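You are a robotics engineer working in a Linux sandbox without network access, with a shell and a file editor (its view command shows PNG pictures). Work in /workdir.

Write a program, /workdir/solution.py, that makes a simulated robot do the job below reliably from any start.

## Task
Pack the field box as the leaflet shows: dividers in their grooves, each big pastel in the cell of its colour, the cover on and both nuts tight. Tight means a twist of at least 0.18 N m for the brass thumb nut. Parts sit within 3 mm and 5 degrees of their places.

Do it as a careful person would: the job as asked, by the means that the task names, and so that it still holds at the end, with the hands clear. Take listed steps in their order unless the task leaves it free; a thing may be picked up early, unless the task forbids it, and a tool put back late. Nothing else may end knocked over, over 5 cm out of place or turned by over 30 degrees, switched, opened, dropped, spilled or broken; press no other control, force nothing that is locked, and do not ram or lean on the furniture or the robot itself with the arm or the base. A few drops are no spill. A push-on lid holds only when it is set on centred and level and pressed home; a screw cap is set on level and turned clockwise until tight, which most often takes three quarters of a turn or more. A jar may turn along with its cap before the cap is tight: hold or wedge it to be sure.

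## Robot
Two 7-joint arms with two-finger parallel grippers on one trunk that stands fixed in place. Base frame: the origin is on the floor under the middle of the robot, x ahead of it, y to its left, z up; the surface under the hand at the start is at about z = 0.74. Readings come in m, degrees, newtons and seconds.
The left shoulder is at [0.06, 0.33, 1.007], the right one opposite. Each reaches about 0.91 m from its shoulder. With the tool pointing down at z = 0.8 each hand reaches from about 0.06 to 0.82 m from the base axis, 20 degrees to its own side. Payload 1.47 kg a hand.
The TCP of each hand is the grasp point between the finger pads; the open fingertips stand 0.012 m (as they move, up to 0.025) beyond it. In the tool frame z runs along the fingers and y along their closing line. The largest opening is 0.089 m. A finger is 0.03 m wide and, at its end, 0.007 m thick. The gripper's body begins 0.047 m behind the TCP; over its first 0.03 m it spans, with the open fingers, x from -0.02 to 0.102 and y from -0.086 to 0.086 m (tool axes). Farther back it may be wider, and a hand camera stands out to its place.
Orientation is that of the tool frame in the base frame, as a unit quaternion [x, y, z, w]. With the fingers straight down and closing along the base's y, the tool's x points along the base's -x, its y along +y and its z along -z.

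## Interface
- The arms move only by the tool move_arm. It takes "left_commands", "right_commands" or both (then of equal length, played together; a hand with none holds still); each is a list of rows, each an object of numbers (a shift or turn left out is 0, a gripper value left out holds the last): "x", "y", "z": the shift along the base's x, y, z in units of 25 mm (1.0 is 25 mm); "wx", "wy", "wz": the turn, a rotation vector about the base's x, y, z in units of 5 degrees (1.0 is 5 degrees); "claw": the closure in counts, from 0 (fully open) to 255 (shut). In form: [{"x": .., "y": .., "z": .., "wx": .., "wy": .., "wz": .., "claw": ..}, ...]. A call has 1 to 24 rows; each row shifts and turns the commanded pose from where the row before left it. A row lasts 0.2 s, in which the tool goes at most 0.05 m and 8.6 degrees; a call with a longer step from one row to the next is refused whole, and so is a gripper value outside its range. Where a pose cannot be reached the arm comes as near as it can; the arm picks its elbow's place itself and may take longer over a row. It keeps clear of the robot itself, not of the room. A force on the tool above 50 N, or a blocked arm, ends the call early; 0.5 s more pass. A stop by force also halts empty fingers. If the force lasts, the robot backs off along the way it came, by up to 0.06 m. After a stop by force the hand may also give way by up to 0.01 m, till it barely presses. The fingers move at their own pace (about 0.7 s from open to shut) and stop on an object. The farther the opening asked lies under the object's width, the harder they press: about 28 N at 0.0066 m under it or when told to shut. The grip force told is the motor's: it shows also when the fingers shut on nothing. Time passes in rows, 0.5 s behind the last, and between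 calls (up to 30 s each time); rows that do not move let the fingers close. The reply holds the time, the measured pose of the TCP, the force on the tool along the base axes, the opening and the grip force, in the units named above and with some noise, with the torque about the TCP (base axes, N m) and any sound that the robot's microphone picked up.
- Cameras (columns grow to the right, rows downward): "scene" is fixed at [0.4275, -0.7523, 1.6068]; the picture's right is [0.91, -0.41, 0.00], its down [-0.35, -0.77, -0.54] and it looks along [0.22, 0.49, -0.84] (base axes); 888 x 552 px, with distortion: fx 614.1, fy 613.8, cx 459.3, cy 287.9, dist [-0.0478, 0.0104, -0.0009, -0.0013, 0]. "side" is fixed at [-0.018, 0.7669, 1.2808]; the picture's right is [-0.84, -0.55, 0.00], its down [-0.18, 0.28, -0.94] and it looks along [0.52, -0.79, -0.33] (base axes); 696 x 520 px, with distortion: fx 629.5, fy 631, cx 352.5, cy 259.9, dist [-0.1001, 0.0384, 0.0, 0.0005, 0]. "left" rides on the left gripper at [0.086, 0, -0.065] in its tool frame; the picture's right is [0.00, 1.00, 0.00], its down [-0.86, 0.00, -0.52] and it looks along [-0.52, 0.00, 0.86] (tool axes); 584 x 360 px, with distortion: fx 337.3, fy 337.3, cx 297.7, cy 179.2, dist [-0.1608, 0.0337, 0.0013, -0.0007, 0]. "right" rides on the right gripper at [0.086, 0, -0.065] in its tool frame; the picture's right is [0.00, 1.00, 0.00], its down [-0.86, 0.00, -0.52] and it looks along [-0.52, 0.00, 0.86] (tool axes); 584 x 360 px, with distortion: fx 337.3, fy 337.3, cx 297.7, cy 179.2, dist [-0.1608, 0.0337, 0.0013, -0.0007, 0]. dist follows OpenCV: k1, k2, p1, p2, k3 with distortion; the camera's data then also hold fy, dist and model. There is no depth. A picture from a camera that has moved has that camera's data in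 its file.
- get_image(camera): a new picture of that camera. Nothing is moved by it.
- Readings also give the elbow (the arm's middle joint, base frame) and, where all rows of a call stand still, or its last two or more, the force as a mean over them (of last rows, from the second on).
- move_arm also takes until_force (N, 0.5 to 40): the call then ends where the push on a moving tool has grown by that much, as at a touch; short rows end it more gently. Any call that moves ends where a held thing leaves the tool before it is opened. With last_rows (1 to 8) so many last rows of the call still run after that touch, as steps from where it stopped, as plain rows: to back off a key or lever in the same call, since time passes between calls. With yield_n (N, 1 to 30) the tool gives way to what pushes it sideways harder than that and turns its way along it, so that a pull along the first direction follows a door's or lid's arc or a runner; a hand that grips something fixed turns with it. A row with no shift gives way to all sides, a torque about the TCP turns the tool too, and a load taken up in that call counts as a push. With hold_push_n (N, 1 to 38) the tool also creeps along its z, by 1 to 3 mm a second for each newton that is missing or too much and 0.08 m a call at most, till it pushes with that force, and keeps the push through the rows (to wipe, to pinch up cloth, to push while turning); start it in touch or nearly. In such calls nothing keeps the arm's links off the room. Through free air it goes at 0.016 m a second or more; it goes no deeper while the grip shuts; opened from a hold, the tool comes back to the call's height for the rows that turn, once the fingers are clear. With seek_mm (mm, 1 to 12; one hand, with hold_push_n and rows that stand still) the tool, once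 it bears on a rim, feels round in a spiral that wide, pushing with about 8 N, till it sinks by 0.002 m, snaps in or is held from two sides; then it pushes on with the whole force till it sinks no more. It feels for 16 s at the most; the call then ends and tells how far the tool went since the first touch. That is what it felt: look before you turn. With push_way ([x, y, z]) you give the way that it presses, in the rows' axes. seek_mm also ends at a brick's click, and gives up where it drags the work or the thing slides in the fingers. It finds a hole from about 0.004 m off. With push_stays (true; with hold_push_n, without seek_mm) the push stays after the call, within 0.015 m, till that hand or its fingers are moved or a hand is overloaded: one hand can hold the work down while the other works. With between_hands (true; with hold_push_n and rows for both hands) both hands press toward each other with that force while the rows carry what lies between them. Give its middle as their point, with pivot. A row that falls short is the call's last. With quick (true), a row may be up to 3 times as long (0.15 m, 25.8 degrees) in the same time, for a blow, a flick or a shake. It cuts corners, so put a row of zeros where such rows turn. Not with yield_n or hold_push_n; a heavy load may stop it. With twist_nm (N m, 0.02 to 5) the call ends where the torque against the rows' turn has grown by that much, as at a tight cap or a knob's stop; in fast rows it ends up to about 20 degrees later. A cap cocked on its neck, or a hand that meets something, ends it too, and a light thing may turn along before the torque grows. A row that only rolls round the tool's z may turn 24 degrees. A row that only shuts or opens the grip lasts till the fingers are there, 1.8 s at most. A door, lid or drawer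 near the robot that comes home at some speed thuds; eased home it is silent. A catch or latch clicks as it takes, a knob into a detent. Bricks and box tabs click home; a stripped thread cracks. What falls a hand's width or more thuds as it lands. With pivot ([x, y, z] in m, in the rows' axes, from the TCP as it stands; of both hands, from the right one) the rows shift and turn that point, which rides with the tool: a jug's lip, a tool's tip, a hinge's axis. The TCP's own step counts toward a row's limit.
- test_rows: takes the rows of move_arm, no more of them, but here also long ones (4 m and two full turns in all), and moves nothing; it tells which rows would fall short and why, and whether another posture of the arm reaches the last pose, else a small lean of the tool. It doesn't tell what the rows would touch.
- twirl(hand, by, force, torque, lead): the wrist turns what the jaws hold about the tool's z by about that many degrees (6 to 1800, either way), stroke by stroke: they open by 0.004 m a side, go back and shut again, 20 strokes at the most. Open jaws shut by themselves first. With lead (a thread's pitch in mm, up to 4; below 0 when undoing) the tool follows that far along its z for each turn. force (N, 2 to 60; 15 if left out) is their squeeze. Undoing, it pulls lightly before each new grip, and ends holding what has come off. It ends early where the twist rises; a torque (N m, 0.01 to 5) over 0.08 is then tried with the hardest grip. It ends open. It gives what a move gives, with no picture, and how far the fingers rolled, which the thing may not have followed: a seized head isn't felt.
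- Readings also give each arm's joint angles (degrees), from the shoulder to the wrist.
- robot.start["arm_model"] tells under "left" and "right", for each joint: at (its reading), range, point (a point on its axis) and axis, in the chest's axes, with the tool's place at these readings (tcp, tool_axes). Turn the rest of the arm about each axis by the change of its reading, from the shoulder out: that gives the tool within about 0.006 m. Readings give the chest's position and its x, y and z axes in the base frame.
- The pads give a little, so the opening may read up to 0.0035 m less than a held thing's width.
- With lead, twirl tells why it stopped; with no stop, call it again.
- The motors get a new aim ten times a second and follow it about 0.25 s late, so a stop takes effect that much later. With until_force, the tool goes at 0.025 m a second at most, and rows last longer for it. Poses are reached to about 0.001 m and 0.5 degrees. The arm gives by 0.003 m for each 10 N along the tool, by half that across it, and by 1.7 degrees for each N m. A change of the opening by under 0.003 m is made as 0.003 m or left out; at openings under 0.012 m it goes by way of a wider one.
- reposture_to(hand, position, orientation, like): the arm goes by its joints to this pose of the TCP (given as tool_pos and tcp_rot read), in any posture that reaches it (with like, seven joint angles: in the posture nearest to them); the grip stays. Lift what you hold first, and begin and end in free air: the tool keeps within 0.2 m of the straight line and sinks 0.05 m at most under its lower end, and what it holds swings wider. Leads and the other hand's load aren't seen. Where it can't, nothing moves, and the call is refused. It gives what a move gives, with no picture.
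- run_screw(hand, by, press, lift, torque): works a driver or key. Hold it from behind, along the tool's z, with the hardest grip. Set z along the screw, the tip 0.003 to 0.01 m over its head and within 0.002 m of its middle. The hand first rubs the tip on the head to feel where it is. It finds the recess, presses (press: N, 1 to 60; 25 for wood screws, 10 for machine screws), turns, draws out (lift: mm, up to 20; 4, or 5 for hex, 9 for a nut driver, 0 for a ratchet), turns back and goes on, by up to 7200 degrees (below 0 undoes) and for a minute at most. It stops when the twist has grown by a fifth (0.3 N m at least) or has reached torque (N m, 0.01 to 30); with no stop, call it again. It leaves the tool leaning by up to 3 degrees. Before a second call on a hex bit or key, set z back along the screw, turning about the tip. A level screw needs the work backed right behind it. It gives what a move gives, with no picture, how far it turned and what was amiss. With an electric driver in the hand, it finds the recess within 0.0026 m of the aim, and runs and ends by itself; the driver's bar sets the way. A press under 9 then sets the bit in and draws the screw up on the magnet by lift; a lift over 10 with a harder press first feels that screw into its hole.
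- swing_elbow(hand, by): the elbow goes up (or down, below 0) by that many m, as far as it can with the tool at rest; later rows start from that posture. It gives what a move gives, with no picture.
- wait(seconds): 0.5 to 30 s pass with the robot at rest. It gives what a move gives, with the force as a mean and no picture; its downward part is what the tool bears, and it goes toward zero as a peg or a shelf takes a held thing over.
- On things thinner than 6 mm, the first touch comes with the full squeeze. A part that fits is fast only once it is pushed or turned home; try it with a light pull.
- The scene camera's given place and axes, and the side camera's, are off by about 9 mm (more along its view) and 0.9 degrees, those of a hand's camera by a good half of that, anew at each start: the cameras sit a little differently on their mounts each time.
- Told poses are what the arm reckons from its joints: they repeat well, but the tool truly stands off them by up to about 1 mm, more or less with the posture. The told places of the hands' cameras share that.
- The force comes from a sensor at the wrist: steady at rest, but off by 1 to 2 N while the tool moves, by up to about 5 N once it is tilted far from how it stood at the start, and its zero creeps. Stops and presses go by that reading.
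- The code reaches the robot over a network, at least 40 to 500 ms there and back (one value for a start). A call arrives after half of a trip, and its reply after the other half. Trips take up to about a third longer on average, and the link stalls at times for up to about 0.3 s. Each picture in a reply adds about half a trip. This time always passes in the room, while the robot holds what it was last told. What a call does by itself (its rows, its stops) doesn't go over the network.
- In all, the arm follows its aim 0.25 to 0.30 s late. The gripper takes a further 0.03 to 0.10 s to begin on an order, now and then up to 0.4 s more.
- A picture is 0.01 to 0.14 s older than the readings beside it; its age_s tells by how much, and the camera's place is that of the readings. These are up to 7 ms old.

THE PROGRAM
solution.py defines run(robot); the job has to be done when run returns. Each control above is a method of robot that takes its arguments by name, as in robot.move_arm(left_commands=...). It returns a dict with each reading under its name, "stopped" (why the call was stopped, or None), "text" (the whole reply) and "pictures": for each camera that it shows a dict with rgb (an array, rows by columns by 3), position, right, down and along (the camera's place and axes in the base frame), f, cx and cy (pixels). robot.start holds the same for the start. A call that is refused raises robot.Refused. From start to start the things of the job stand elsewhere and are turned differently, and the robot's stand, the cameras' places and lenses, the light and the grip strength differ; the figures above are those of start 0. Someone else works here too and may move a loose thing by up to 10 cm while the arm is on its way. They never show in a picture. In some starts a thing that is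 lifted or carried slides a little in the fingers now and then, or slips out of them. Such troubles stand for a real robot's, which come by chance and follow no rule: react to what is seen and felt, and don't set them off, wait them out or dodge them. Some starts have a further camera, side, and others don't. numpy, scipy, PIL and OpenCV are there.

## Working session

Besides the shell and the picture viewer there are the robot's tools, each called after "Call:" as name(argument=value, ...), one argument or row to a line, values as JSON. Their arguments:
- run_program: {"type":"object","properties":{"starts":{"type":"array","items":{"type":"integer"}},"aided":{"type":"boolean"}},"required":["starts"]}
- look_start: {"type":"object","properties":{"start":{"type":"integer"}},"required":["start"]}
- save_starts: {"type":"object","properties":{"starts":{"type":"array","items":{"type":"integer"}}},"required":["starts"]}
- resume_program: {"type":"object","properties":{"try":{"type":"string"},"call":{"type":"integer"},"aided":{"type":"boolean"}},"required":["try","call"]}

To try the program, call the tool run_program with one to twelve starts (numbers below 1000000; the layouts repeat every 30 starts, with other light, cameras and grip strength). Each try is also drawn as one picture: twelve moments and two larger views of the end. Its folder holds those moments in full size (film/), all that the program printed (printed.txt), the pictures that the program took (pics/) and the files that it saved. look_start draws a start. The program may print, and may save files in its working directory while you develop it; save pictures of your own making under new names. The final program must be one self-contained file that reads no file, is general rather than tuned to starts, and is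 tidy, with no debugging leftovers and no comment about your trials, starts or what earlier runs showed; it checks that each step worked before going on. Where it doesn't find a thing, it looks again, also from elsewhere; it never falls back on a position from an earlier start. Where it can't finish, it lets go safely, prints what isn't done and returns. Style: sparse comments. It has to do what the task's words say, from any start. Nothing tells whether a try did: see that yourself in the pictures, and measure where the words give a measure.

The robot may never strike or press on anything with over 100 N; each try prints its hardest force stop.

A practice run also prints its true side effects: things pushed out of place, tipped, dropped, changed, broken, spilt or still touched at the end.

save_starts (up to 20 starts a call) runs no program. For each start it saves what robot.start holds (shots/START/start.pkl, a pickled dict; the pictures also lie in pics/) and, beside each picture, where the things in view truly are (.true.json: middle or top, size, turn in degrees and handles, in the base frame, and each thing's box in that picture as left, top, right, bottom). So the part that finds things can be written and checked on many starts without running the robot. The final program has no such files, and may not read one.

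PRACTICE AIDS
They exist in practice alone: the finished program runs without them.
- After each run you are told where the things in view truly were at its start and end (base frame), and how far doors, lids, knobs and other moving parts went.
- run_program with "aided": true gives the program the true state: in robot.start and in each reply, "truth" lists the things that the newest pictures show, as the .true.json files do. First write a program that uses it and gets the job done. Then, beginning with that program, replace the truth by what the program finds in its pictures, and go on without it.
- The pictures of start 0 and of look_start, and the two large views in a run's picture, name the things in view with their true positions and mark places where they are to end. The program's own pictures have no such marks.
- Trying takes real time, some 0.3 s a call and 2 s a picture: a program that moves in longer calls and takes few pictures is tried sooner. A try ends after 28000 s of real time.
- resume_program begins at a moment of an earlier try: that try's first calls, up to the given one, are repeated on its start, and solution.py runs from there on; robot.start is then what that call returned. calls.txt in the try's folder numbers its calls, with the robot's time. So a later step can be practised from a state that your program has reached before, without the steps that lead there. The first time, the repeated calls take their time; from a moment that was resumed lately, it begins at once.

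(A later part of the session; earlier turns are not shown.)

```bash
cd /workdir/runs; echo ---222; awk '/== cover/{p=1} p' 038_start222/log.txt | cut -c1-200; grep "in place .* pastel" 038_start222/log.txt | tail -8; echo ---221; awk '/== nut/{p=1} p' 038_start221/log.txt | cut -c1-170 | head -70; echo ---237; grep -B14 -A12 "STOP" 038_start237/log.txt | cut -c1-220
```

```text
---222
== cover call 529 t=874 real=1613
  located cover (690.1 55.5 754.3 y-179.9 p0.6 t0.6)  ERR(-0.8 0.5 -2.2 y0.1 tilt0)
  chose 0.00 [687.6 55.5 776.1|0.0 -21.4 0.1] rel [-2.7 0.0 21.8|0.0 -22.0 0.0] (0.08, 0.089, True, 0.0) [ 27  64  27  44 -36  64  51]
    539 r grip 0.0 -> 79.9 F [0.1, 0.4, 0.3] z 776.2
   held [0.7 -0.1 0.4|0.2 1.2 0.1] 0.71  ERR(0.3 0.5 -2.0 y0.2 tilt1)
    556 steered [ 0.4 -0.3 -0.5 -0.3] 831.7
    559 r feel [677.1 -198.8 812.0|-0.1 -23.0 0.2] e [ 0.3 -0.3  6.4] [0.2 0.  0. ] F [0.8, 0.8, -1.3] w 79.9 TOUCH 
    560 r grip 88.7 -> 88.8 F [0.2, 0.7, 0.0] z 812.3
  in place cover True [-0.1 0.6 -0.5|-0.0 0.8 0.2] 0.76  OFF(-1.0 0.0 10.5 y0) ERR(0.3 0.4 -1.8 y0.1 tilt0)
== nut call 566 t=927 real=1679
  located nut (495.3 -80.9 757.7 y0.0 p-0.0 t0.0)  ERR(-0.7 0.1 -0.3 y26.0 tilt0)
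  chose 0.00 [495.3 -80.9 778.3|-0.0 0.0 30.0] rel [0.0 0.0 20.6|0.0 0.0 0.0] (0.025500000000000002, 0.038, True, 0.0) [ -2  20  43 119 -34  40  63]
    576 r grip 0.0 -> 25.7 F [0.5, 0.9, 0.4] z 779.0
   held [-0.0 0.0 -0.0|0.0 -0.0 0.0] 0.88  ERR(-0.3 0.9 -0.8 y-33.7 tilt0)
   stud [-0.3 0.6 -0.0|-0.0 -0.0 0.0] 0.87
    582 steered [-0.3 -0.1] 832.7
    585 r feel [680.0 -298.5 824.9|-0.0 0.3 90.2] e [-0.2 -0.2 11.9] [-0.   0.2  0. ] F [0.3, 0.6, -0.4] w 25.1 TOUCH 
    586 r grip 38.0 -> 38.0 F [0.3, 0.6, 0.6] z 825.0
      589 twirl None t=1003 [0.68, -0.2998, 0.8233] [ 5 38 -4 86  3 55 91] ['fingers rolled: 720.0', 'strokes: 5']
      591 twirl None t=1050 [0.6793, -0.2993, 0.8206] [ 12  38 -12  89  10  53  87] ['fingers rolled: 720.0', 'strokes: 5']
      593 twirl the twist at the wrist rose to the torque asked for t=1104 [0.6789, -0.2989, 0.8201] [ 8 38 -6 88  4 53 45] ['fingers rolled: 688.0', 'strokes: 6']
    594 r grip 34.0 -> 34.3 F [0.3, 0.7, 0.5] z 820.1
  in place nut True [-0.5 -0.3 0.8|-0.3 0.0 0.0] 0.89  OFF(-0.7 0.4 0.0 y22) ERR(-0.5 0.1 -0.5 y-22.0 tilt0)
== nut call 599 t=1112 real=2012
  located nut (451.7 -317.2 750.2 y-176.7 p-44.4 t44.4)  ERR(-0.3 0.8 -0.8 y16.3 tilt45)
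  chose 5.24 [441.5 -317.8 770.4|0.1 -2.4 3.3] rel [6.8 0.0 21.6|0.0 42.0 0.0] (0.025500000000000002, 0.038, False, 0.0) [  3 -11  10 154   1  24   7]
    609 r grip 0.0 -> 24.1 F [0.4, 0.8, 0.6] z 770.3
    614 r feel [492.3 -320.2 781.7|27.7 -0.4 -89.7] e [0.1 0.2 3.9] [ 0.  -0.3  0.1] F [0.6, 0.3, -0.1] w 24.1 TOUCH 
    615 r grip 38.0 -> 38.3 F [0.5, 0.5, 0.1] z 781.7
== nut call 616 t=1145 real=2046
   sight nut strayed 2 views to 133 r 0.03 (492.9 -320.7 757.5 y-0.0 p0.0 t0.0)  ERR(-0.1 0.3 -0.5 y23.0 tilt0) cpu 1
  located nut (492.9 -320.7 757.5 y-0.0 p0.0 t0.0)  ERR(-0.1 0.3 -0.5 y23.0 tilt0)
  chose 0.00 [492.9 -320.7 778.1|-0.0 -0.0 -0.0] rel [0.0 0.0 20.6|0.0 0.0 0.0] (0.025500000000000002, 0.038, True, 0.0) [ -14   -9    9  147   19   44 -109]
    627 r grip 0.0 -> 24.1 F [0.6, 0.3, 0.1] z 778.6
   held [-0.2 0.1 0.0|0.0 0.0 0.0] 0.89  ERR(-0.4 0.6 -1.5 y22.7 tilt0)
   stud [0.4 -0.6 0.0|0.0 -0.0 -0.0] 0.94
    635 steered [-0.3  0.1] 833.3
    638 r feel [680.7 -99.1 824.1|-0.3 0.2 90.2] e [-0.1  0.  11.4] [0. 0. 0.] F [0.2, 0.5, -0.7] w 24.1 TOUCH 
    639 r grip 38.0 -> 38.3 F [0.4, 0.6, 0.2] z 824.2
      642 twirl None t=1230 [0.6811, -0.1003, 0.8241] [ 27  47 -11  71   8  61 106] ['fingers rolled: 720.0', 'strokes: 5']
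      644 twirl None t=1276 [0.6812, -0.1004, 0.8196] [ 28  48 -12  70  11  62 104] ['fingers rolled: 720.0', 'strokes: 5']
      646 twirl None t=1322 [0.681, -0.1004, 0.8207] [ 29  47 -13  72  11  61 104] ['fingers rolled: 720.0', 'strokes: 5']
      648 twirl the twist at the wrist rose to the torque asked for t=1339 [0.681, -0.1003, 0.82] [  9  48  16  72 -14  61 -49] ['fingers rolled: 10.0', 'strokes: 2']
    649 r grip 34.0 -> 34.3 F [0.4, 0.4, 0.4] z 820.0
  in place nut True [0.2 -0.5 0.0|0.1 0.4 0.0] 0.88  OFF(0.6 -0.4 -0.0 y-36) ERR(-1.2 0.7 -1.3 y36.0 tilt0)
END t=1348 cpu=108 []
  in place green pastel True [-0.2 -0.3 0.6|-0.0 0.0 0.3] 0.70  OFF(-0.0 -1.0 0.0 y0) ERR(-1.3 0.6 -0.8 y0.3 tilt0)
  in place teal pastel True [-0.3 -0.0 0.4|-0.0 0.0 -1.0] 0.71  OFF(-0.0 0.0 0.0 y-1) ERR(-1.3 -0.1 -1.0 y-0.0 tilt0)
  in place blue pastel True [0.2 -0.7 0.2|-0.0 0.0 0.2] 0.67  OFF(-0.0 -1.0 0.0 y0) ERR(-0.9 0.3 -1.2 y0.3 tilt27)
  in place purple pastel True [-1.1 -0.2 0.4|0.0 0.0 0.9] 0.58  OFF(-2.0 -1.0 0.0 y1) ERR(-0.2 0.7 -1.0 y-0.1 tilt0)
  in place yellow pastel True [-0.3 -0.7 0.9|-0.0 0.0 -0.8] 0.62  OFF(0.8 -0.8 1.3 y-1) ERR(-1.0 0.1 -0.4 y0.1 tilt0)
  in place orange pastel True [0.4 0.9 1.2|-0.0 -0.0 -0.1] 0.73  OFF(1.8 1.2 1.3 y0) ERR(-1.4 -0.2 -0.1 y-0.1 tilt151)
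  in place red pastel True [-0.8 0.8 0.8|-0.0 0.0 0.2] 0.63  OFF(0.8 0.2 1.3 y0) ERR(-1.6 0.6 -0.5 y0.2 tilt0)
  in place brown pastel True [-0.1 -0.9 0.6|0.0 -0.0 2.9] 0.63  OFF(0.8 -1.8 2.3 y2) ERR(-0.9 1.0 -1.8 y0.8 tilt28)
---221
== nut call 568 t=1069 real=1711
  located nut (493.8 -230.9 747.6 y-0.0 p0.0 t0.0)  ERR(-0.2 0.1 0.6 y-38.0 tilt0)
  chose 0.00 [493.8 -230.9 768.2|-0.0 -0.0 -0.0] rel [0.0 0.0 20.6|0.0 0.0 0.0] (0.025500000000000002, 0.038, True, 0.0) [ 17   1   5 139  -9  27  30]
    578 r grip 0.0 -> 25.7 F [0.0, 0.1, 0.3] z 768.8
   held [0.6 -0.2 -0.0|0.0 -0.0 0.0] 0.92  ERR(0.7 1.1 -0.3 y-36.8 tilt0)
   stud [0.2 0.6 -0.0|-0.0 0.0 -0.0] 0.99
    588 steered [0.2 0. ] 832.9
    591 r feel [730.0 -299.9 825.8|-0.2 -0.2 90.0] e [ 0.   0.1 11.9] [0. 0. 0.] F [0.0, -0.1, 0.0] w 25.7 TOUCH 
    592 r grip 38.0 -> 38.7 F [-0.2, -0.4, -0.1] z 825.8
      595 twirl None t=1158 [0.7304, -0.2994, 0.8245] [ 13  50 -16  66  13  65  85] ['fingers rolled: 720.0', 'strokes: 5']
      597 twirl None t=1205 [0.7305, -0.2993, 0.822] [ 11  50 -15  67  13  64  87] ['fingers rolled: 720.0', 'strokes: 5']
      599 twirl the twist at the wrist rose to the torque asked for t=1260 [0.7304, -0.2995, 0.8209] [ 6 49 -6 68  5 62 43] ['fingers rolled: 682.0', 'strokes: 6']
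    600 r grip 34.0 -> 33.2 F [-0.4, -0.1, 0.0] z 820.8
  in place nut True [0.1 -0.0 0.6|-0.4 0.1 -0.0] 0.90  OFF(0.5 -0.7 0.0 y23) ERR(-0.7 0.3 0.3 y-22.9 tilt0)
== nut call 605 t=1268 real=2034
  located nut (488.0 -339.8 747.3 y0.0 p-0.0 t0.0)  ERR(-0.0 0.2 0.3 y-22.0 tilt0)
  chose 0.00 [488.0 -339.8 767.9|-0.0 0.0 0.0] rel [0.0 0.0 20.6|0.0 0.0 0.0] (0.025500000000000002, 0.038, True, 0.0) [  0  -4   8 147  -3  25  12]
    615 r grip 0.0 -> 23.9 F [-0.3, -0.1, 0.2] z 767.8
   held [0.2 -0.1 -0.0|-0.0 0.0 -0.0] 0.93  ERR(-0.2 -0.1 -0.5 y-21.8 tilt0)
   stud [-0.3 0.4 -0.0|-0.0 0.0 0.0] 0.55
    631 steered [ 0.1 -0.8] 833.5
    632 r feel [729.1 -100.1 831.9|0.2 -0.3 90.1] e [-0.1  0.4  3.7] [0. 0. 0.] F [-0.2, 0.3, 0.5] w 23.9 TOUCH 
    638 steered [-0.3 -0. ] 833.1
    639 r feel [729.5 -99.9 831.6|0.2 -0.3 90.2] e [0.3 0.2 3.4] [-0.1 -0.1 -0. ] F [-0.2, 0.1, 0.2] w 23.9 TOUCH 
    642 steered [-0.1 -0.2] 833.6
    643 r feel [728.4 -99.6 831.8|-0.3 0.2 90.2] e [-0.1  0.   3.6] [0. 0. 0.] F [-0.3, -0.3, 0.2] w 23.9 TOUCH 
    647 steered [ 0.1 -0.2] 833.5
    648 r feel [730.1 -99.0 831.7|-0.3 -0.3 90.1] e [0.2 0.1 3.5] [0. 0. 0.] F [-0.2, -0.2, 0.0] w 23.9 TOUCH 
    654 steered [-0.1  0.2] 833.0
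    655 r feel [729.0 -100.3 831.7|0.2 -0.3 90.2] e [0.2 0.2 3.5] [0. 0. 0.] F [-0.8, 0.0, 0.6] w 23.9 TOUCH 
    666 steered [-0.1 -0.2] 833.3
    667 r feel [728.7 -98.6 831.9|-0.2 0.2 90.2] e [0.  0.1 3.7] [ 0.1 -0.1 -0. ] F [-0.7, -0.2, 0.4] w 23.9 TOUCH 
    678 steered [ 0.2 -0. ] 833.7
    679 r feel [731.0 -100.0 831.9|-0.3 0.3 90.2] e [ 0.2 -0.2  3.7] [0. 0. 0.] F [-0.2, -0.1, 0.3] w 23.9 TOUCH 
    692 steered [-0.5 -0.1] 832.9
    693 r feel [727.9 -100.4 832.0|0.2 0.3 90.0] e [0.1 0.  3.8] [-0.1 -0.1  0. ] F [-0.2, 0.0, 0.3] w 23.9 TOUCH 
    699 steered [-0.   0.2] 833.1
    700 r feel [730.0 -98.1 831.9|0.1 0.2 90.0] e [0.2 0.  3.7] [0. 0. 0.] F [-0.5, 0.3, 0.3] w 23.9 TOUCH 
  !! put_nut: it does not go on its stud
    706 r feel [632.0 -35.5 778.7|0.1 0.1 -89.8] e [0.4 0.5 3.5] [-0.   0.1  0.2] F [-0.6, 0.4, 0.1] w 23.9 TOUCH 
    707 r grip 38.0 -> 38.4 F [-0.7, 0.1, 0.0] z 778.7
== nut call 709 t=1434 real=2263
   sight nut strayed 2 views to 137 r 0.03 (631.6 -35.0 758.4 y0.0 p-0.0 t0.0)  ERR(-0.4 -0.0 0.4 y-22.0 tilt0) cpu 1
  located nut (631.6 -35.0 758.4 y0.0 p-0.0 t0.0)  ERR(-0.4 -0.0 0.4 y-22.0 tilt0)
  chose 0.00 [631.6 -35.0 779.0|-0.0 0.0 30.0] rel [0.0 0.0 20.6|0.0 0.0 0.0] (0.025500000000000002, 0.038, True, 0.0) [  0  27  29 106  -3  44 -61]
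    719 r grip 0.0 -> 25.7 F [-0.5, 0.0, 0.2] z 779.5
   held [0.5 -0.1 0.0|-0.0 0.0 0.0] 0.92  ERR(-0.6 0.2 -0.9 y8.1 tilt0)
   stud [-0.3 -0.0 0.0|-0.0 0.0 0.0] 0.68
    728 steered [-0.1 -0.2] 833.8
    729 r feel [729.0 -100.5 832.4|-0.2 -0.1 90.0] e [0.2 0.3 3.6] [-0.1 -0.1  0. ] F [-0.4, 0.1, 0.5] w 25.7 TOUCH 
    742 steered [-0.1 -1. ] 834.5
    743 r feel [729.3 -101.6 832.3|-0.2 -0.0 90.0] e [0.2 0.3 3.5] [ 0.1  0.1 -0. ] F [0.1, -0.1, 0.5] w 25.7 TOUCH 
    756 steered [ 0.1 -0.5] 833.8
    757 r feel [728.4 -100.7 832.4|-0.2 -0.2 90.0] e [0.2 0.3 3.6] [0. 0. 0.] F [0.3, -0.2, 0.7] w 25.7 TOUCH 
    766 steered [ 0.1 -0.2] 833.7
    767 r feel [729.0 -101.1 832.4|-0.2 -0.0 90.0] e [0.4 0.  3.6] [0. 0. 0.] F [-0.3, 0.0, 0.6] w 25.7 TOUCH 
    773 steered [ 0.  -0.1] 834.0
    774 r feel [730.0 -100.5 832.3|-0.2 -0.0 90.0] e [0.1 0.1 3.5] [0. 0. 0.] F [0.0, 0.1, 0.7] w 25.7 TOUCH 
    787 steered [-0.3  0. ] 833.7
    788 r feel [729.1 -101.8 832.4|-0.3 -0.0 90.0] e [0.4 0.1 3.6] [0. 0. 0.] F [0.1, 0.1, 0.5] w 25.7 TOUCH 
    801 steered [0.5 0.1] 833.5
    802 r feel [728.7 -100.0 832.6|-0.2 0.1 90.5] e [-0.4 -0.1  3.8] [ 0.1  0.1 -0. ] F [-0.1, 0.2, 0.3] w 25.7 TOUCH 
    807 steered [0.1 0.3] 832.9
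    808 r feel [730.4 -101.2 832.4|-0.2 0.1 90.0] e [-0.1 -0.2  3.6] [0. 0. 0.] F [-0.2, 0.1, 0.6] w 25.7 TOUCH 
    821 steered [0.6 0.2] 834.4
    822 r feel [728.8 -101.3 832.2|-0.2 0.1 90.0] e [0.1 0.1 3.4] [0. 0. 0.] F [-0.3, 0.2, 0.5] w 25.7 TOUCH 
    832 steered [0.3 0. ] 833.8
    833 r feel [729.9 -99.8 832.3|-0.2 0.1 90.0] e [-0.1 -0.2  3.5] [0. 0. 0.] F [-0.4, -0.2, 0.7] w 25.7 TOUCH 
  !! put_nut: it does not go on its stud
    839 r feel [631.2 -35.4 779.4|0.2 -0.1 -90.2] e [-0.4 -0.4  3.6] [ 0.  -0.1 -0.2] F [0.3, 0.2, 0.4] w 25.7 TOUCH 
---237
  chose 0.00 [602.9 -445.8 784.7|-17.9 -1.8 -84.3] rel [-1.8 0.0 23.8|0.0 -18.0 0.0] (0.0225, 0.034, True, 0.0) [  8  35 -18  89  -2  54  80]
  variant A
    467 r grip 0.0 -> 22.8 F [0.2, -0.1, 0.3] z 785.0
   held [0.0 -0.0 -0.0|0.0 -0.0 -0.0] 0.62  ERR(0.9 1.0 0.1 y0.5 tilt0)
    473 steered [-0.1  0. ] 822.4
    474 r feel [692.8 -316.5 802.0|0.0 -18.1 0.0] e [0.  0.  1.4] [ 0.   0.  -0.1] F [0.0, 0.0, 0.8] w 22.8 TOUCH 
  before release [0.0 0.0 9.2|0.0 0.0 -0.1]  ERR(0.5 0.5 -0.1 y1.0 tilt0) [0.0, 0.0, 0.8] [[0.694, -0.317, 0.778]]
    476 r grip 25.5 -> 24.8 F [0.1, 0.4, 0.4] z 802.2
  after release  OFF(-1.0 -2.0 1.0 y0) ERR(0.5 2.5 7.9 y0.0 tilt28)
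  in place brown pastel False [-0.8 -1.4 -0.2|-0.0 0.0 -0.1] 0.61  OFF(-0.9 -2.4 1.3 y0) ERR(0.1 1.0 -1.5 y0.1 tilt28)
== brown pastel call 483 t=775 real=1436
    487 steered [0.  0.3] 815.9
    489 r grip 24.5 -> 24.5 F [0.0, 0.0, 0.3] z 808.6
    490 r feel [696.7 -316.0 801.7|0.2 -22.3 0.4] e [0.2 0.6 2.9] [-0.   0.1  0. ] F [0.1, -0.1, 0.8] w 24.5 TOUCH 
      491 STOP stopped in row 1 (right hand): the force on the tool passed its limit at 50 N (the readings are from after the stop); the commanded pose is now the measured one
  !! grip: stopped in row 1 (right hand): the force on the tool passed its limit at 50 N (the readings are from after the stop); the commanded pose is now the measured one
    492 r move [697.0 -315.9 846.8|0.4 -22.4 0.1] e [-1.1  1.1 -3.4] [0.1 0.2 0. ] F [0.0, -0.4, -0.1] w 17.3  [ -2  27   3 109  -4  20   4]
== brown pastel call 492 t=790 real=1453
   sight brown pastel strayed 3 views to 112 r 0.17 (695.2 -312.0 768.7 y0.3 p-0.0 t0.0)  OFF(0.0 5.0 0.0 y0) ERR(0.2 -0.0 -0.3 y0.3 tilt0) cpu 6
   sight brown pastel strayed 2 views to 114 r 0.03 (696.3 -312.8 770.0 y-0.2 p-2.8 t2.8)  OFF(0.0 5.0 0.0 y0) ERR(1.3 -0.8 1.0 y-0.2 tilt0) cpu 2
  located brown pastel (696.3 -312.8 770.0 y-0.2 p-2.8 t2.8)  OFF(0.0 5.0 0.0 y0) ERR(1.3 -0.8 1.0 y-0.2 tilt0)
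    505 steered [0.3 0.4] 815.5
    507 r grip 24.5 -> 24.5 F [0.0, 0.0, 0.3] z 808.6
    508 r feel [698.5 -316.6 804.3|0.1 -22.3 0.1] e [-0.2 -0.5  5.5] [0.1 0.  0. ] F [0.0, 0.1, 1.1] w 24.5 TOUCH 
    509 r grip 17.0 -> 17.7 F [0.0, 0.1, 0.7] z 804.5
    510 r grip 24.5 -> 24.5 F [0.2, 0.0, 0.2] z 804.3
    511 r feel [698.5 -316.2 801.8|0.2 -22.1 0.6] e [0.2 0.4 3. ] [-0.1  0.1 -0. ] F [-0.1, 0.2, 0.4] w 24.5 TOUCH 
```

```bash
cd /workdir; ls; ls src tmp | head -100; wc -l src/*; ls runs | tail -30
```

```text
pics
runs
shots
solution.py
src
start0
tmp
src:
a_geo.py
b_arm.py
c_shapes.py
d_view.py
e_site.py
f_parts.py
g_job.py

tmp:
a.png
b.png
b569.png
b584.png
b592.png
ba.py
base0.py
base1.py
build.sh
cal.pkl
collect.py
core.py
dev.py
drop1.py
ds.py
e1.py
e10.py
e11.py
e12.py
e2.py
e20.py
e21.py
e22.py
e23.py
e24.py
e3.py
e4.py
e5.py
e6.py
e7.py
e8.py
e9.py
ed.py
fits.pkl
geo.py
he0.pkl
ik.py
m.png
m0.png
m1.png
m2.py
meas.py
mont.py
placed.pkl
rec.py
show.py
solution_run034.py
src_v1
src_v2
src_v3
src_v4
src_v5
t1.py
t10.py
t11.py
t12.py
t13.py
t14.py
t2.py
t20.py
t21.py
t22.py
t3.py
t4.py
t5.py
t6.py
t7.py
t8.py
t9.py
truth.py
u1.py
u2.py
u3.py
u4.py
u5.py
u6.py
u7.py
u8.py
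u9.py
v1.png
v1.py
v2.py
v3.py
v4.py
v5.py
v6.py
v7.py
v8.py
w1.py
w10.py
   85 src/a_geo.py
  153 src/b_arm.py
  140 src/c_shapes.py
  245 src/d_view.py
   65 src/e_site.py
  297 src/f_parts.py
  693 src/g_job.py
 1678 total
033_start143
033_start144
033_start146
034_start213
034_start214
034_start219
034_start221
034_start222
034_start223
034_start224
034_start225
034_start226
034_start229
034_start230
034_start237
035_start219
036_start219
037_start219
038_start213
038_start214
038_start219
038_start221
038_start222
038_start223
038_start224
038_start225
038_start226
038_start229
038_start230
038_start237
```

```bash
cd /workdir; cat src/f_parts.py; cat tmp/drop1.py; cat tmp/build.sh
```

```text
# ---------------------------------------------------------------- the parts

# A way to hold a part: the tool's pose in its frame, whether it can go to its place like that,
# and how much farther the fingers may feel for what it lies on.
Hold = namedtuple("Hold", "cost tool width opening final further")


def hold(cost, tips, turn, width, opening, final=True, further=0):
    tool = frame(np.multiply(tips, MM) - turn[:, 2] * tip(width * MM), turn)
    return Hold(cost, tool, width * MM, opening * MM, final, further * MM)


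def dip(lean):
    """How far, in mm, the corner of a leaning fingertip hangs below its middle."""
    return 15 * abs(np.sin(np.radians(lean)))


def upright(T, axis=0):
    """The same pose with the turn about one of its axes undone: x for a rod, z for a disc."""
    if axis == 0:
        y = unit(np.cross(Z, T[:3, 0]))
        return frame(T[:3, 3], np.c_[T[:3, 0], y, np.cross(T[:3, 0], y)])
    return frame(T[:3, 3], spin(Z, heading(T[:3, 2])) @ spin(Y, angle(T[:3, 2], Z)))


class Part:
    """`target` is its place in the box's frame. From above it shows as an oblong of `size`, `rise` over the board.

    A part that has `strayed` was last seen there, and may now lie anywhere and anyhow.
    `facing` is the yaw that the hand prefers at the part's place.
    """
    yaws, flips, facing, by_colour, least = np.arange(0, 180, 10), (0, 180), -20, False, 0.45

    def __init__(self, name, target):
        self.name, self.target = name, target
        self.pose, self.strayed, self.done = None, None, False

    def solids(self):
        return [(self.pose, bounds) for bounds in self.bulk if self.pose is not None]

    def grasps(self):
        return [(turned(self.pose, flip), way) for flip in self.flips for way in self.holds]

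    def masks(self, views):
        for view in views:
            if self.name not in view.masks:
                view.masks[self.name] = self.mask(view)
        return [view.masks[self.name] for view in views]

    def coloured(self, views, T, enough, covers=()):
        """From 0 to 1, how well the worst of its patches shows its colour."""
        shares = [enough]
        for patch in self.patches:
            points = apply(T, grid_on(patch, (6, 2, 5)))
            seen = np.concatenate([sample(mask, view.project(points))[view.shows(points, covers)]
                                   for view, mask in zip(views, self.masks(views))])
            shares.append(seen.mean() if len(seen) > 20 else 0.7)
        return min(shares) / enough

    def follow(self, views, T, prior, reaches, **options):
        images = [None] * len(views) + (self.masks(views) if self.by_colour else [])
        return fit((views * 2)[:len(images)], self.shape, T, prior, reaches, images, **options)

    def gripped(self, held, way):
        """Its pose in the tool's frame once the pads have drawn it to their middle."""
        if not way.final:
            return held
        return frame(held[:3, 3] * (1, 0, 1), bend(held[:3, 1], inverse(way.tool)[:3, 1]) @ held[:3, :3])

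    def in_hand(self, view, T):
        return self.follow([view], T, self.play, (14, 9, 6, 4, 3, 2.5))

    def at(self, views, T, **options):
        """Measures it at its place."""
        return self.follow(views, T, self.room, (9, 6, 4, 3, 2.5), **options)

    def levelling(self, T):
        return bend(T[:3, 0], unit(T[:3, 0] * (1, 1, 0)))


def rolled(T, roll):
    """A divider's pose turned about its middle line."""
    return T @ frame(-12.5 * MM * Z, spin(X, roll)) @ frame(12.5 * MM * Z)


def divider_holds():
    """From the top as it goes into the box; else by its faces or edges, any way round, for the left hand to right it."""
    holds = [hold(i + lean / 10 + (opening < 20), (shift, 0, -14), attitude(0, lean), 4, opening)
             for i, shift in enumerate((26, 32, 21)) for lean in (0, 4, 8) for opening in (20, 13)]
    shifts = (0, 12, -12, 24, -24, 36, -36, 48, -48, 58, -58, 66, -66)
    sides = ((0, 4, 20, 3), (180, 4, 20, 3), (90, 25, 40, 0), (-90, 25, 40, 0), (90, 25, 31, 0), (-90, 25, 31, 0))
    for shift, roll, lean in itertools.product(shifts, (0, 15, -15, 30, -30), (0, 8, 16, -8)):
        cost = 4 + abs(shift - 12) / 40 + abs(lean) / 10 + abs(roll) / 10
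        for side, width, opening, reach in sides:
            tips = spin(X, side) @ (shift, 0, dip(lean) + reach) - 12.5 * Z
            holds.append(hold(cost + (opening == 31) / 2, tips, spin(X, side + roll) @ attitude(0, lean), width, opening, False, 3))
    return holds


class Divider(Part):
    """`rest` is where in the box's frame the hand is when it stands it on a wall; `home` is its pose in its stand."""
    rise, yaws, least, holds = 10 * MM, np.arange(0, 180, 4), 0.58, divider_holds()
    room, slack = spread((3, 3, 4), (0.01, 3, 2)), spread((2.8, 2, 3), (999, 1.5, 2))

    def __init__(self, name, target, rest, half, notches, rim, stand):
        super().__init__(name, target)
        self.shape, self.marks, self.standing = divider_shapes(half, notches, rim, stand)
        self.size, self.bulk = ((half + stand) * MM, 20 * MM), [slab(half, 2, (-25, 0))]
        self.hull = Shape(rounds=[grid_on(self.bulk[0], (2, 2, 2)) / MM])
        self.guides = block((-half, half), (0, 0), (-25, -25))
        self.patches = [block((x - 9, x + 9), (0, 0), (-21, -4)) for x in np.linspace(12 - half, half - 12, 6)]
        self.stand, self.home, self.rest = slab(stand, 10.5, (-25, -17)), None, np.multiply(rest, MM)
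        self.battens = [block((-stand, stand), y, (-25, -17)) for y in ((-10.5, -3), (3, 10.5))]
        self.by_end = hold(0, (17 - half, 0, -12.5), attitude(180, -90), 4, 40)

    def mask(self, view):
        """Its light wood differs from the box's by its hue."""
        tint = view.tint()
        hue, depth = np.degrees(np.arctan2(tint[..., 1], tint[..., 0])), np.linalg.norm(tint, axis=2)
        return (np.clip(2.2 - np.abs(hue - 58.5) / 4.5, 0, 1) * np.clip(4.2 - np.abs(depth - 0.6) * 10, 0, 1)).astype(np.float32)

    def slides(self, views, T, reach, **options):
        """Fits of its ends and notches, sought along its length."""
        guesses = [T @ frame(x * MM * X) for x in sorted(range(-reach, reach + 1, 3), key=abs)]
        return [fit(views, self.marks, guess, spread((3, 0.001, 0.001), 0.001), (5, 3, 2), **options) for guess in guesses]

    def slide(self, views, T, reach, **options):
        return best(self.slides(views, T, reach, **options))

    def evenness(self, view, T):
        """Whether the end that faces the camera is as light at its foot as halfway up; a groove behind it is not."""
        x = self.bulk[0][1, 0] / MM * np.sign(apply(inverse(T), view.camera[:3, 3])[0])
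        foot, middle = (sample(view.image, view.project(apply(T, grid_on(block((x, x), (-1, 1), z), (2, 3, 4))))).mean()
                        for z in ((-23, -20), (-14, -8)))
        return min(1, foot / middle / 0.8)

    def measure(self, views, T, ground):
        guesses = [T @ frame((0, y * MM, 15 * MM), spin(Z, yaw)) for y in (0, -3, 3, -6, 6) for yaw in (0, -2, 2)]
        T, _ = best(fit(views, self.standing, guess, spread((0.01, 3, 0.5), (0.01, 0.01, 2)), (5, 3, 2.5)) for guess in guesses)
        T, ends = self.slide(views, T, 33, covers=[(T, [self.stand])])
        T, edges = fit(views, self.standing, T, spread((0.01, 2, 1), (0.01, 0.01, 1)), (4, 3, 2.5))
        return self.slide(views, T, 0, covers=[(T, [self.stand])])[0], edges * min(1, 0.3 + ends)

    def tumbled(self, views, T, ground, **options):
        rough = []
        for roll, pitch in itertools.product((90, 45, 0, -45), (0, 14, -14)):
            guess = rolled(T @ frame(turn=spin(Y, pitch)) @ frame(12.5 * MM * Z), roll)
            guess, _ = fit(views, self.hull, guess, spread(8, (20, 10, 10)), (16, 10, 6), self.masks(views), **options)
            rough.append(fit(views, self.shape, guess, spread((0.01, 4, 4), (15, 5, 5)), (7, 5, 3), **options))
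        poses = [self.slide(views, rolled(T, roll), 24, **options)[0] for T, _ in ranked(rough)[:2] for roll in (0, 180)]
        if self.home is not None and within(self.home, self.stand, T[:3, 3], 10 * MM):
            poses.append(self.measure(views, shifted(self.home, -15 * MM * Z), ground)[0])
        return best(self.refine(views, T, **options) for T in poses)

    def refine(self, views, T, **options):
        T, edges = fit(views, self.shape, T, spread(2, (6, 2, 2)), (4, 3, 2.5), **options)
        T, ends = self.slide(views, T, 0, **options)
        return T, np.sqrt(edges * ends) * self.coloured(views, T, 0.75, **options)

    def gripped(self, held, way):
        across = held[:3, 1 if way.width < 10 * MM else 2]
        turn = bend(across, Y * np.sign(across[1])) @ held[:3, :3]
        return frame(apply(held, -12.5 * MM * Z) * (1, 0, 1), turn) @ frame(12.5 * MM * Z)

    def in_hand(self, view, T):
        T, _ = fit([view], self.shape, T, spread((0.01, 0.5, 0.01), (0.2, 0.01, 0.5)), (6, 4, 2.5))
        seen, agreement = best((S, share * self.evenness(view, S)) for S, share in self.slides([view], T, 12))
        return shifted(T, (seen - T)[:3, 3] / 2) if apart(seen, T) < 1.5 * MM else seen, agreement


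def pastel_holds():
    holds, leans, rolls = [], (18, 12, 6, 0, 26, -8, -16, 34), (0, 8, -8, 16, -16, 24, -24)
    for lean, roll, depth, opening in itertools.product(leans, rolls, (2.5, 1, -1, -3), (34, 27)):
        cost = abs(lean - 18) / 30 + abs(roll) / 10 + (2.5 - depth) * (0.4 if depth > 0 else 0.8) + (opening < 34) * 0.7
        turn, fits = spin(X, roll) @ attitude(0, lean), not roll and lean < 30 and depth > 0
        tips = spin(X, roll) @ (lean / 3, 0, dip(lean) / 2 - depth)
        holds += [hold(cost + abs(shift) / 12 + 4 * (not fits), shift * X + tips, turn, 22.5, opening, fits and abs(shift) < 10)
                  for shift in (0, 7, -7, 14, -14, 22, -22)]
        if abs(roll) < 10:
            turn = attitude(90, lean, roll)
            holds += [hold(cost + 8, shift * Y + depth * turn[:, 2], turn, 60, opening + 38, False) for shift in (0, 5, -5, 9, -9)]
    return holds


class Pastel(Part):
    shape, size, rise, bulk = pastel_shape(), (56 * MM, 20 * MM), 9.5 * MM, [slab(30, 11.2, (-10, 11))]
    play, room = spread((5, 0.5, 0.01), (0.01, 0.01, 1)), spread((4, 3, 0.5), (0.01, 0.01, 6))
    slack, by_colour, holds = spread((1.3, 1.3, 4), (999, 999, 3)), True, pastel_holds()
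    patches = [block((x - 6, x + 6), (-3, 3), (-3, 5)) for x in (-18, 0, 18)]
    pinches = [hold(0, (12 * np.sign(lean), 0, dip(lean) + 3), attitude(0, lean), 20.5, 24.5) for lean in (28, 22, -24, 16)]

    def __init__(self, colour, target):
        super().__init__(colour + " pastel", target)
        self.colour, self.nudges = colour, 0

    def mask(self, view):
        return view.like(self.colour, ignore=["brass"])

    def measure(self, views, T, ground, **options):
        T, _ = fit(views, self.shape, T, spread(10, (0.01, 15, 10)), (20, 14, 9, 6), self.masks(views), **options)
        T, _ = self.follow(views, upright(T), spread(5, (0.01, 15, 5)), (5, 4, 3), **options)
        ends = apply(T, (-27 * MM * X, 27 * MM * X))
        rest = ground(ends) + self.rise
        ends[:, 2] = np.where(ends[:, 2] < rest + 2 * MM, rest, ends[:, 2])
        T = upright(frame(ends.mean(0), bend(X, ends[1] - ends[0])))
        T, agreement = self.follow(views, T, spread((3, 3, 0.01), (0.01, 0.01, 3)), (4, 3, 2.5), **options)
        return T, agreement * self.coloured(views, T, 0.65, **options)

    def tumbled(self, views, T, ground, **options):
        return best(self.measure(views, T @ frame(turn=spin(Y, pitch)), ground, **options) for pitch in (0, 25, -25, 55, -55))

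    def in_hand(self, view, T):
        """Its round ends show only a clear slide."""
        seen, agreement = super().in_hand(view, T)
        return seen if apart(seen, T) > 2.5 * MM else T, agreement

    def at(self, views, T, **options):
        return best(self.follow(views, T @ frame(y * MM * Y), self.room, (9, 6, 4, 3, 2.5), **options) for y in (0, -4, 4, -8, 8))


class Cover(Part):
    shape, size, rise = cover_shape(), (18 * MM, 80 * MM), 26 * MM
    guides = block((0, 0), (-100, 100), (-6, -6))
    bulk, yaws = [slab(79, 110, (-6, 0)), slab(7.5, 40, (0, 26))], np.arange(0, 180, 6)
    play, room, slack = spread((3, 1, 1.5), (1, 3, 1)), spread(5, 3), spread((2.5, 2.5, 1.5), (0.8, 1.2, 2))
    holds = [hold(abs(lean - 22) / 10, (0, 0, 15) + 8 * attitude(0, lean)[:, 2], attitude(0, lean), 80, 89) for lean in range(4, 47, 6)]

    def mask(self, view):
        level = view.image.mean(2) + 1
        around = cv2.morphologyEx(level, cv2.MORPH_CLOSE, np.ones((61, 61)))
        return 1 - view.like("wood", "brass") * np.clip(level / around * 5 - 3.2, 0, 1)

    def measure(self, views, T, ground):
        guesses = [T @ frame((x * MM, y * MM, -20 * MM)) for x, y in ((0, 0), (6, 0), (-6, 0), (0, 6), (0, -6))]
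        fits = [self.follow(views, guess, spread((10, 10, 1), (0.5, 0.5, 5)), (16, 10, 6, 4)) for guess in guesses]
        return self.follow(views, best(fits)[0], spread(3, 2), (4, 3, 2.5))

    def tumbled(self, views, T, ground, **options):
        guesses = [T @ frame(turn=spin(X, a) @ spin(Y, b)) @ frame((0, y * MM, -20 * MM))
                   for a in (0, 8, -8, 16, -16) for b in (0, 10, -10, 20, -20) for y in (-5, 5)]
        fits = [self.follow(views, guess, spread(8, 6), (20, 14, 9, 6, 4)) for guess in guesses]
        return best(self.follow(views, T, spread(3, 2), (6, 4, 3, 2.5)) for T, _ in ranked(fits)[:4])

    def in_hand(self, view, T):
        slides = ((0, 0), (0, -6), (0, -12), (0, -18), (8, 0), (-8, 0))
        return best(Part.in_hand(self, view, T @ frame((x * MM, 0, z * MM))) for x, z in slides)


class Nut(Part):
    """The jaws close on it along the pastels' length, so that a jolt of the box doesn't set them rolling."""
    (shape, hole), size, rise, bulk = nut_shapes(), (20 * MM, 20 * MM), 6 * MM, [slab(12.8, 12.8, (-7.5, 7.5))]
    yaws, flips, facing, guides = [0], range(0, 360, 15), 90, block((0,), (0,), (-7.5,))
    play, room, slack = spread((2, 0.5, 0.01), 0.01), spread(4, (4, 4, 0.01)), spread((2.5, 2.5, 1.5), (5, 5, 999))
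    holds = [hold(abs(shift) / 3 + (4.5 - depth) + (opening < 38), (shift, 0, -depth), attitude(0), 25.5, opening, abs(shift) < 10)
             for shift in (0, 4, -4, 8, -8, 12, -12) for depth in (4.5, 3, 1.5) for opening in (38, 31)]
    righting = [hold(max(lean - 55, -30 - lean, 0) / 5 + abs(lean) / 50 + abs(shift) / 4 + (6 - depth) / 2 + (opening < 38),
                     2 * Z + attitude(0, lean) @ (shift, 0, depth), attitude(0, lean), 25.5, opening, False)
                for lean in range(-175, 180, 7) for shift in (0, 4, -4, 8, -8) for depth in (6, 3, 0.5) for opening in (38, 31)]
    patches = [block((x - 3, x + 3), (y - 3, y + 3), (-2, 6)) for x, y in ((7, 0), (-7, 0), (0, 7), (0, -7))]
    turning = hold(0, (0, 0, -3), attitude(0), 25.5, 34)

    def grasps(self):
        """One that lies upside down is treated as tipped a little, to whichever side suits."""
        tilt = angle(self.pose[:3, 2], Z)
        if tilt < 1:
            return super().grasps()
        poses = [frame(self.pose[:3, 3], spin(Z, yaw) @ spin(Y, 176)) for yaw in range(0, 360, 45)] if tilt > 179 else [self.pose]
        return [(turned(T, flip), way) for T in poses for flip in (0, 180) for way in self.righting]

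    def mask(self, view):
        white = view.rgb / view.light[0]
        glare = np.clip((view.rgb[..., :2].min(2) - 215) / 20, 0, 1) * np.clip((tint_of(white)[..., 1] - 0.04) / 0.08, 0, 1)
        return np.maximum(view.like("brass", ignore=["yellow"]), glare).astype(np.float32)

    def measure(self, views, T, ground, **options):
        masks = self.masks(views)
        turns = [np.eye(3), spin(X, 180)] + [spin(Z, a) @ spin(Y, t) for t in (35, 85, 135) for a in range(0, 360, 45)]
        fits = []
        for turn in turns:
            rough, _ = fit(views, self.shape, frame(T[:3, 3], turn), spread(8, (25, 25, 0.01)), (16, 10, 6), masks, **options)
            fits.append(self.follow(views, rough, spread(3, (15, 15, 0.01)), (4, 3, 2.5), **options))
        T, agreement = best(self.follow(views, T, spread(3, (15, 15, 0.01)), (5, 3, 2.5), **options) for T, _ in ranked(fits)[:4])
        colour = self.coloured(views, T, 0.5, **options)
        if 10 < angle(T[:3, 2], Z) < 170:
            return upright(T, 2), agreement * colour
        face = apply(T, 7.5 * MM * Z if T[2, 2] > 0 else -3.5 * MM * Z)
        level = [self.follow(views, frame(face - rise * MM * Z, turn), spread(2, 0.0001), (4, 3, 2.5), **options)
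                 for rise, turn in zip((7.5, 3.5), turns)]
        T, agreement = max(level, key=lambda f: f[1] * fit(views, self.hole, f[0], spread(0.01, 0.01), (3,), **options)[1])
        return T, agreement * colour

    tumbled = measure

    def levelling(self, T):
        return bend(T[:3, 2], Z)
_choose = Job.choose
def choose(s, part):
    if isinstance(part, Pastel):
        part.variant = v = RNG.choice(['B', 'C', 'G'])
        lean, depth = {'B': (26, -1), 'C': (26, -2), 'G': (18, 2.5)}[v]
        part.holds = [hold(-1, (lean / 3 + 2 * (depth < 0), 0, dip(lean) / 2 - depth), attitude(0, lean), 22.5, 34)] + Pastel.holds
    T, way = _choose(s, part)
    if isinstance(part, Pastel): LOG('  variant', part.variant if way is part.holds[0] else 'A')
    return T, way
Job.choose = choose
def put_pastel(self, part, way):
    arm = self.arm
    self.hover(part, way, 38 * MM)
    T = self.goal(part, way.tool) @ inverse(self.held)
    ribs = np.concatenate([grid_on(bounds, (2, 2, 2)) for bounds in hand_blocks(way.width)[1::3]])
    T[2, 3] += self.box[2, 3] - MM - apply(T, ribs)[:, 2].min() + 2 * MM * (part.variant == 'G' and way is part.holds[0])
    arm.move(shifted(T, 22 * MM * Z), step=4 * MM)
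    arm.steer(shifted(T, 22 * MM * Z), [self.held[:3, 3]], 0.5 * MM)
    if arm.feel(T, 3, 1.5 * MM) and apart(arm.T, T) > 5 * MM:
        raise Trouble("it does not go into its cell")
    self.view(); LOG('  before release', F(inverse(self.box @ part.target) @ arm.T @ self.held), truth_of(part), arm.read('ft_force'), [t['centre'] for t in self.robot.truth if part.name in t['name']])
    part.pose, self.load = arm.T @ self.held, None
    arm.grip(25.5 * MM)
    self.view(); LOG('  after release', truth_of(part))
    arm.move(arm.T @ frame(-28 * MM * Z), step=7 * MM)
    self.check(part, self.into_box(self.box @ part.target))
Job.put_pastel = put_pastel
#!/bin/bash
# build.sh [dev options] | final
cd /workdir; cat src/[a-z]_*.py > tmp/core.py
if [ "$1" == final ]; then cp tmp/core.py solution.py; else (cat tmp/core.py; echo; echo "OPTS = dict($1)"; cat tmp/dev.py) > solution.py; fi
```

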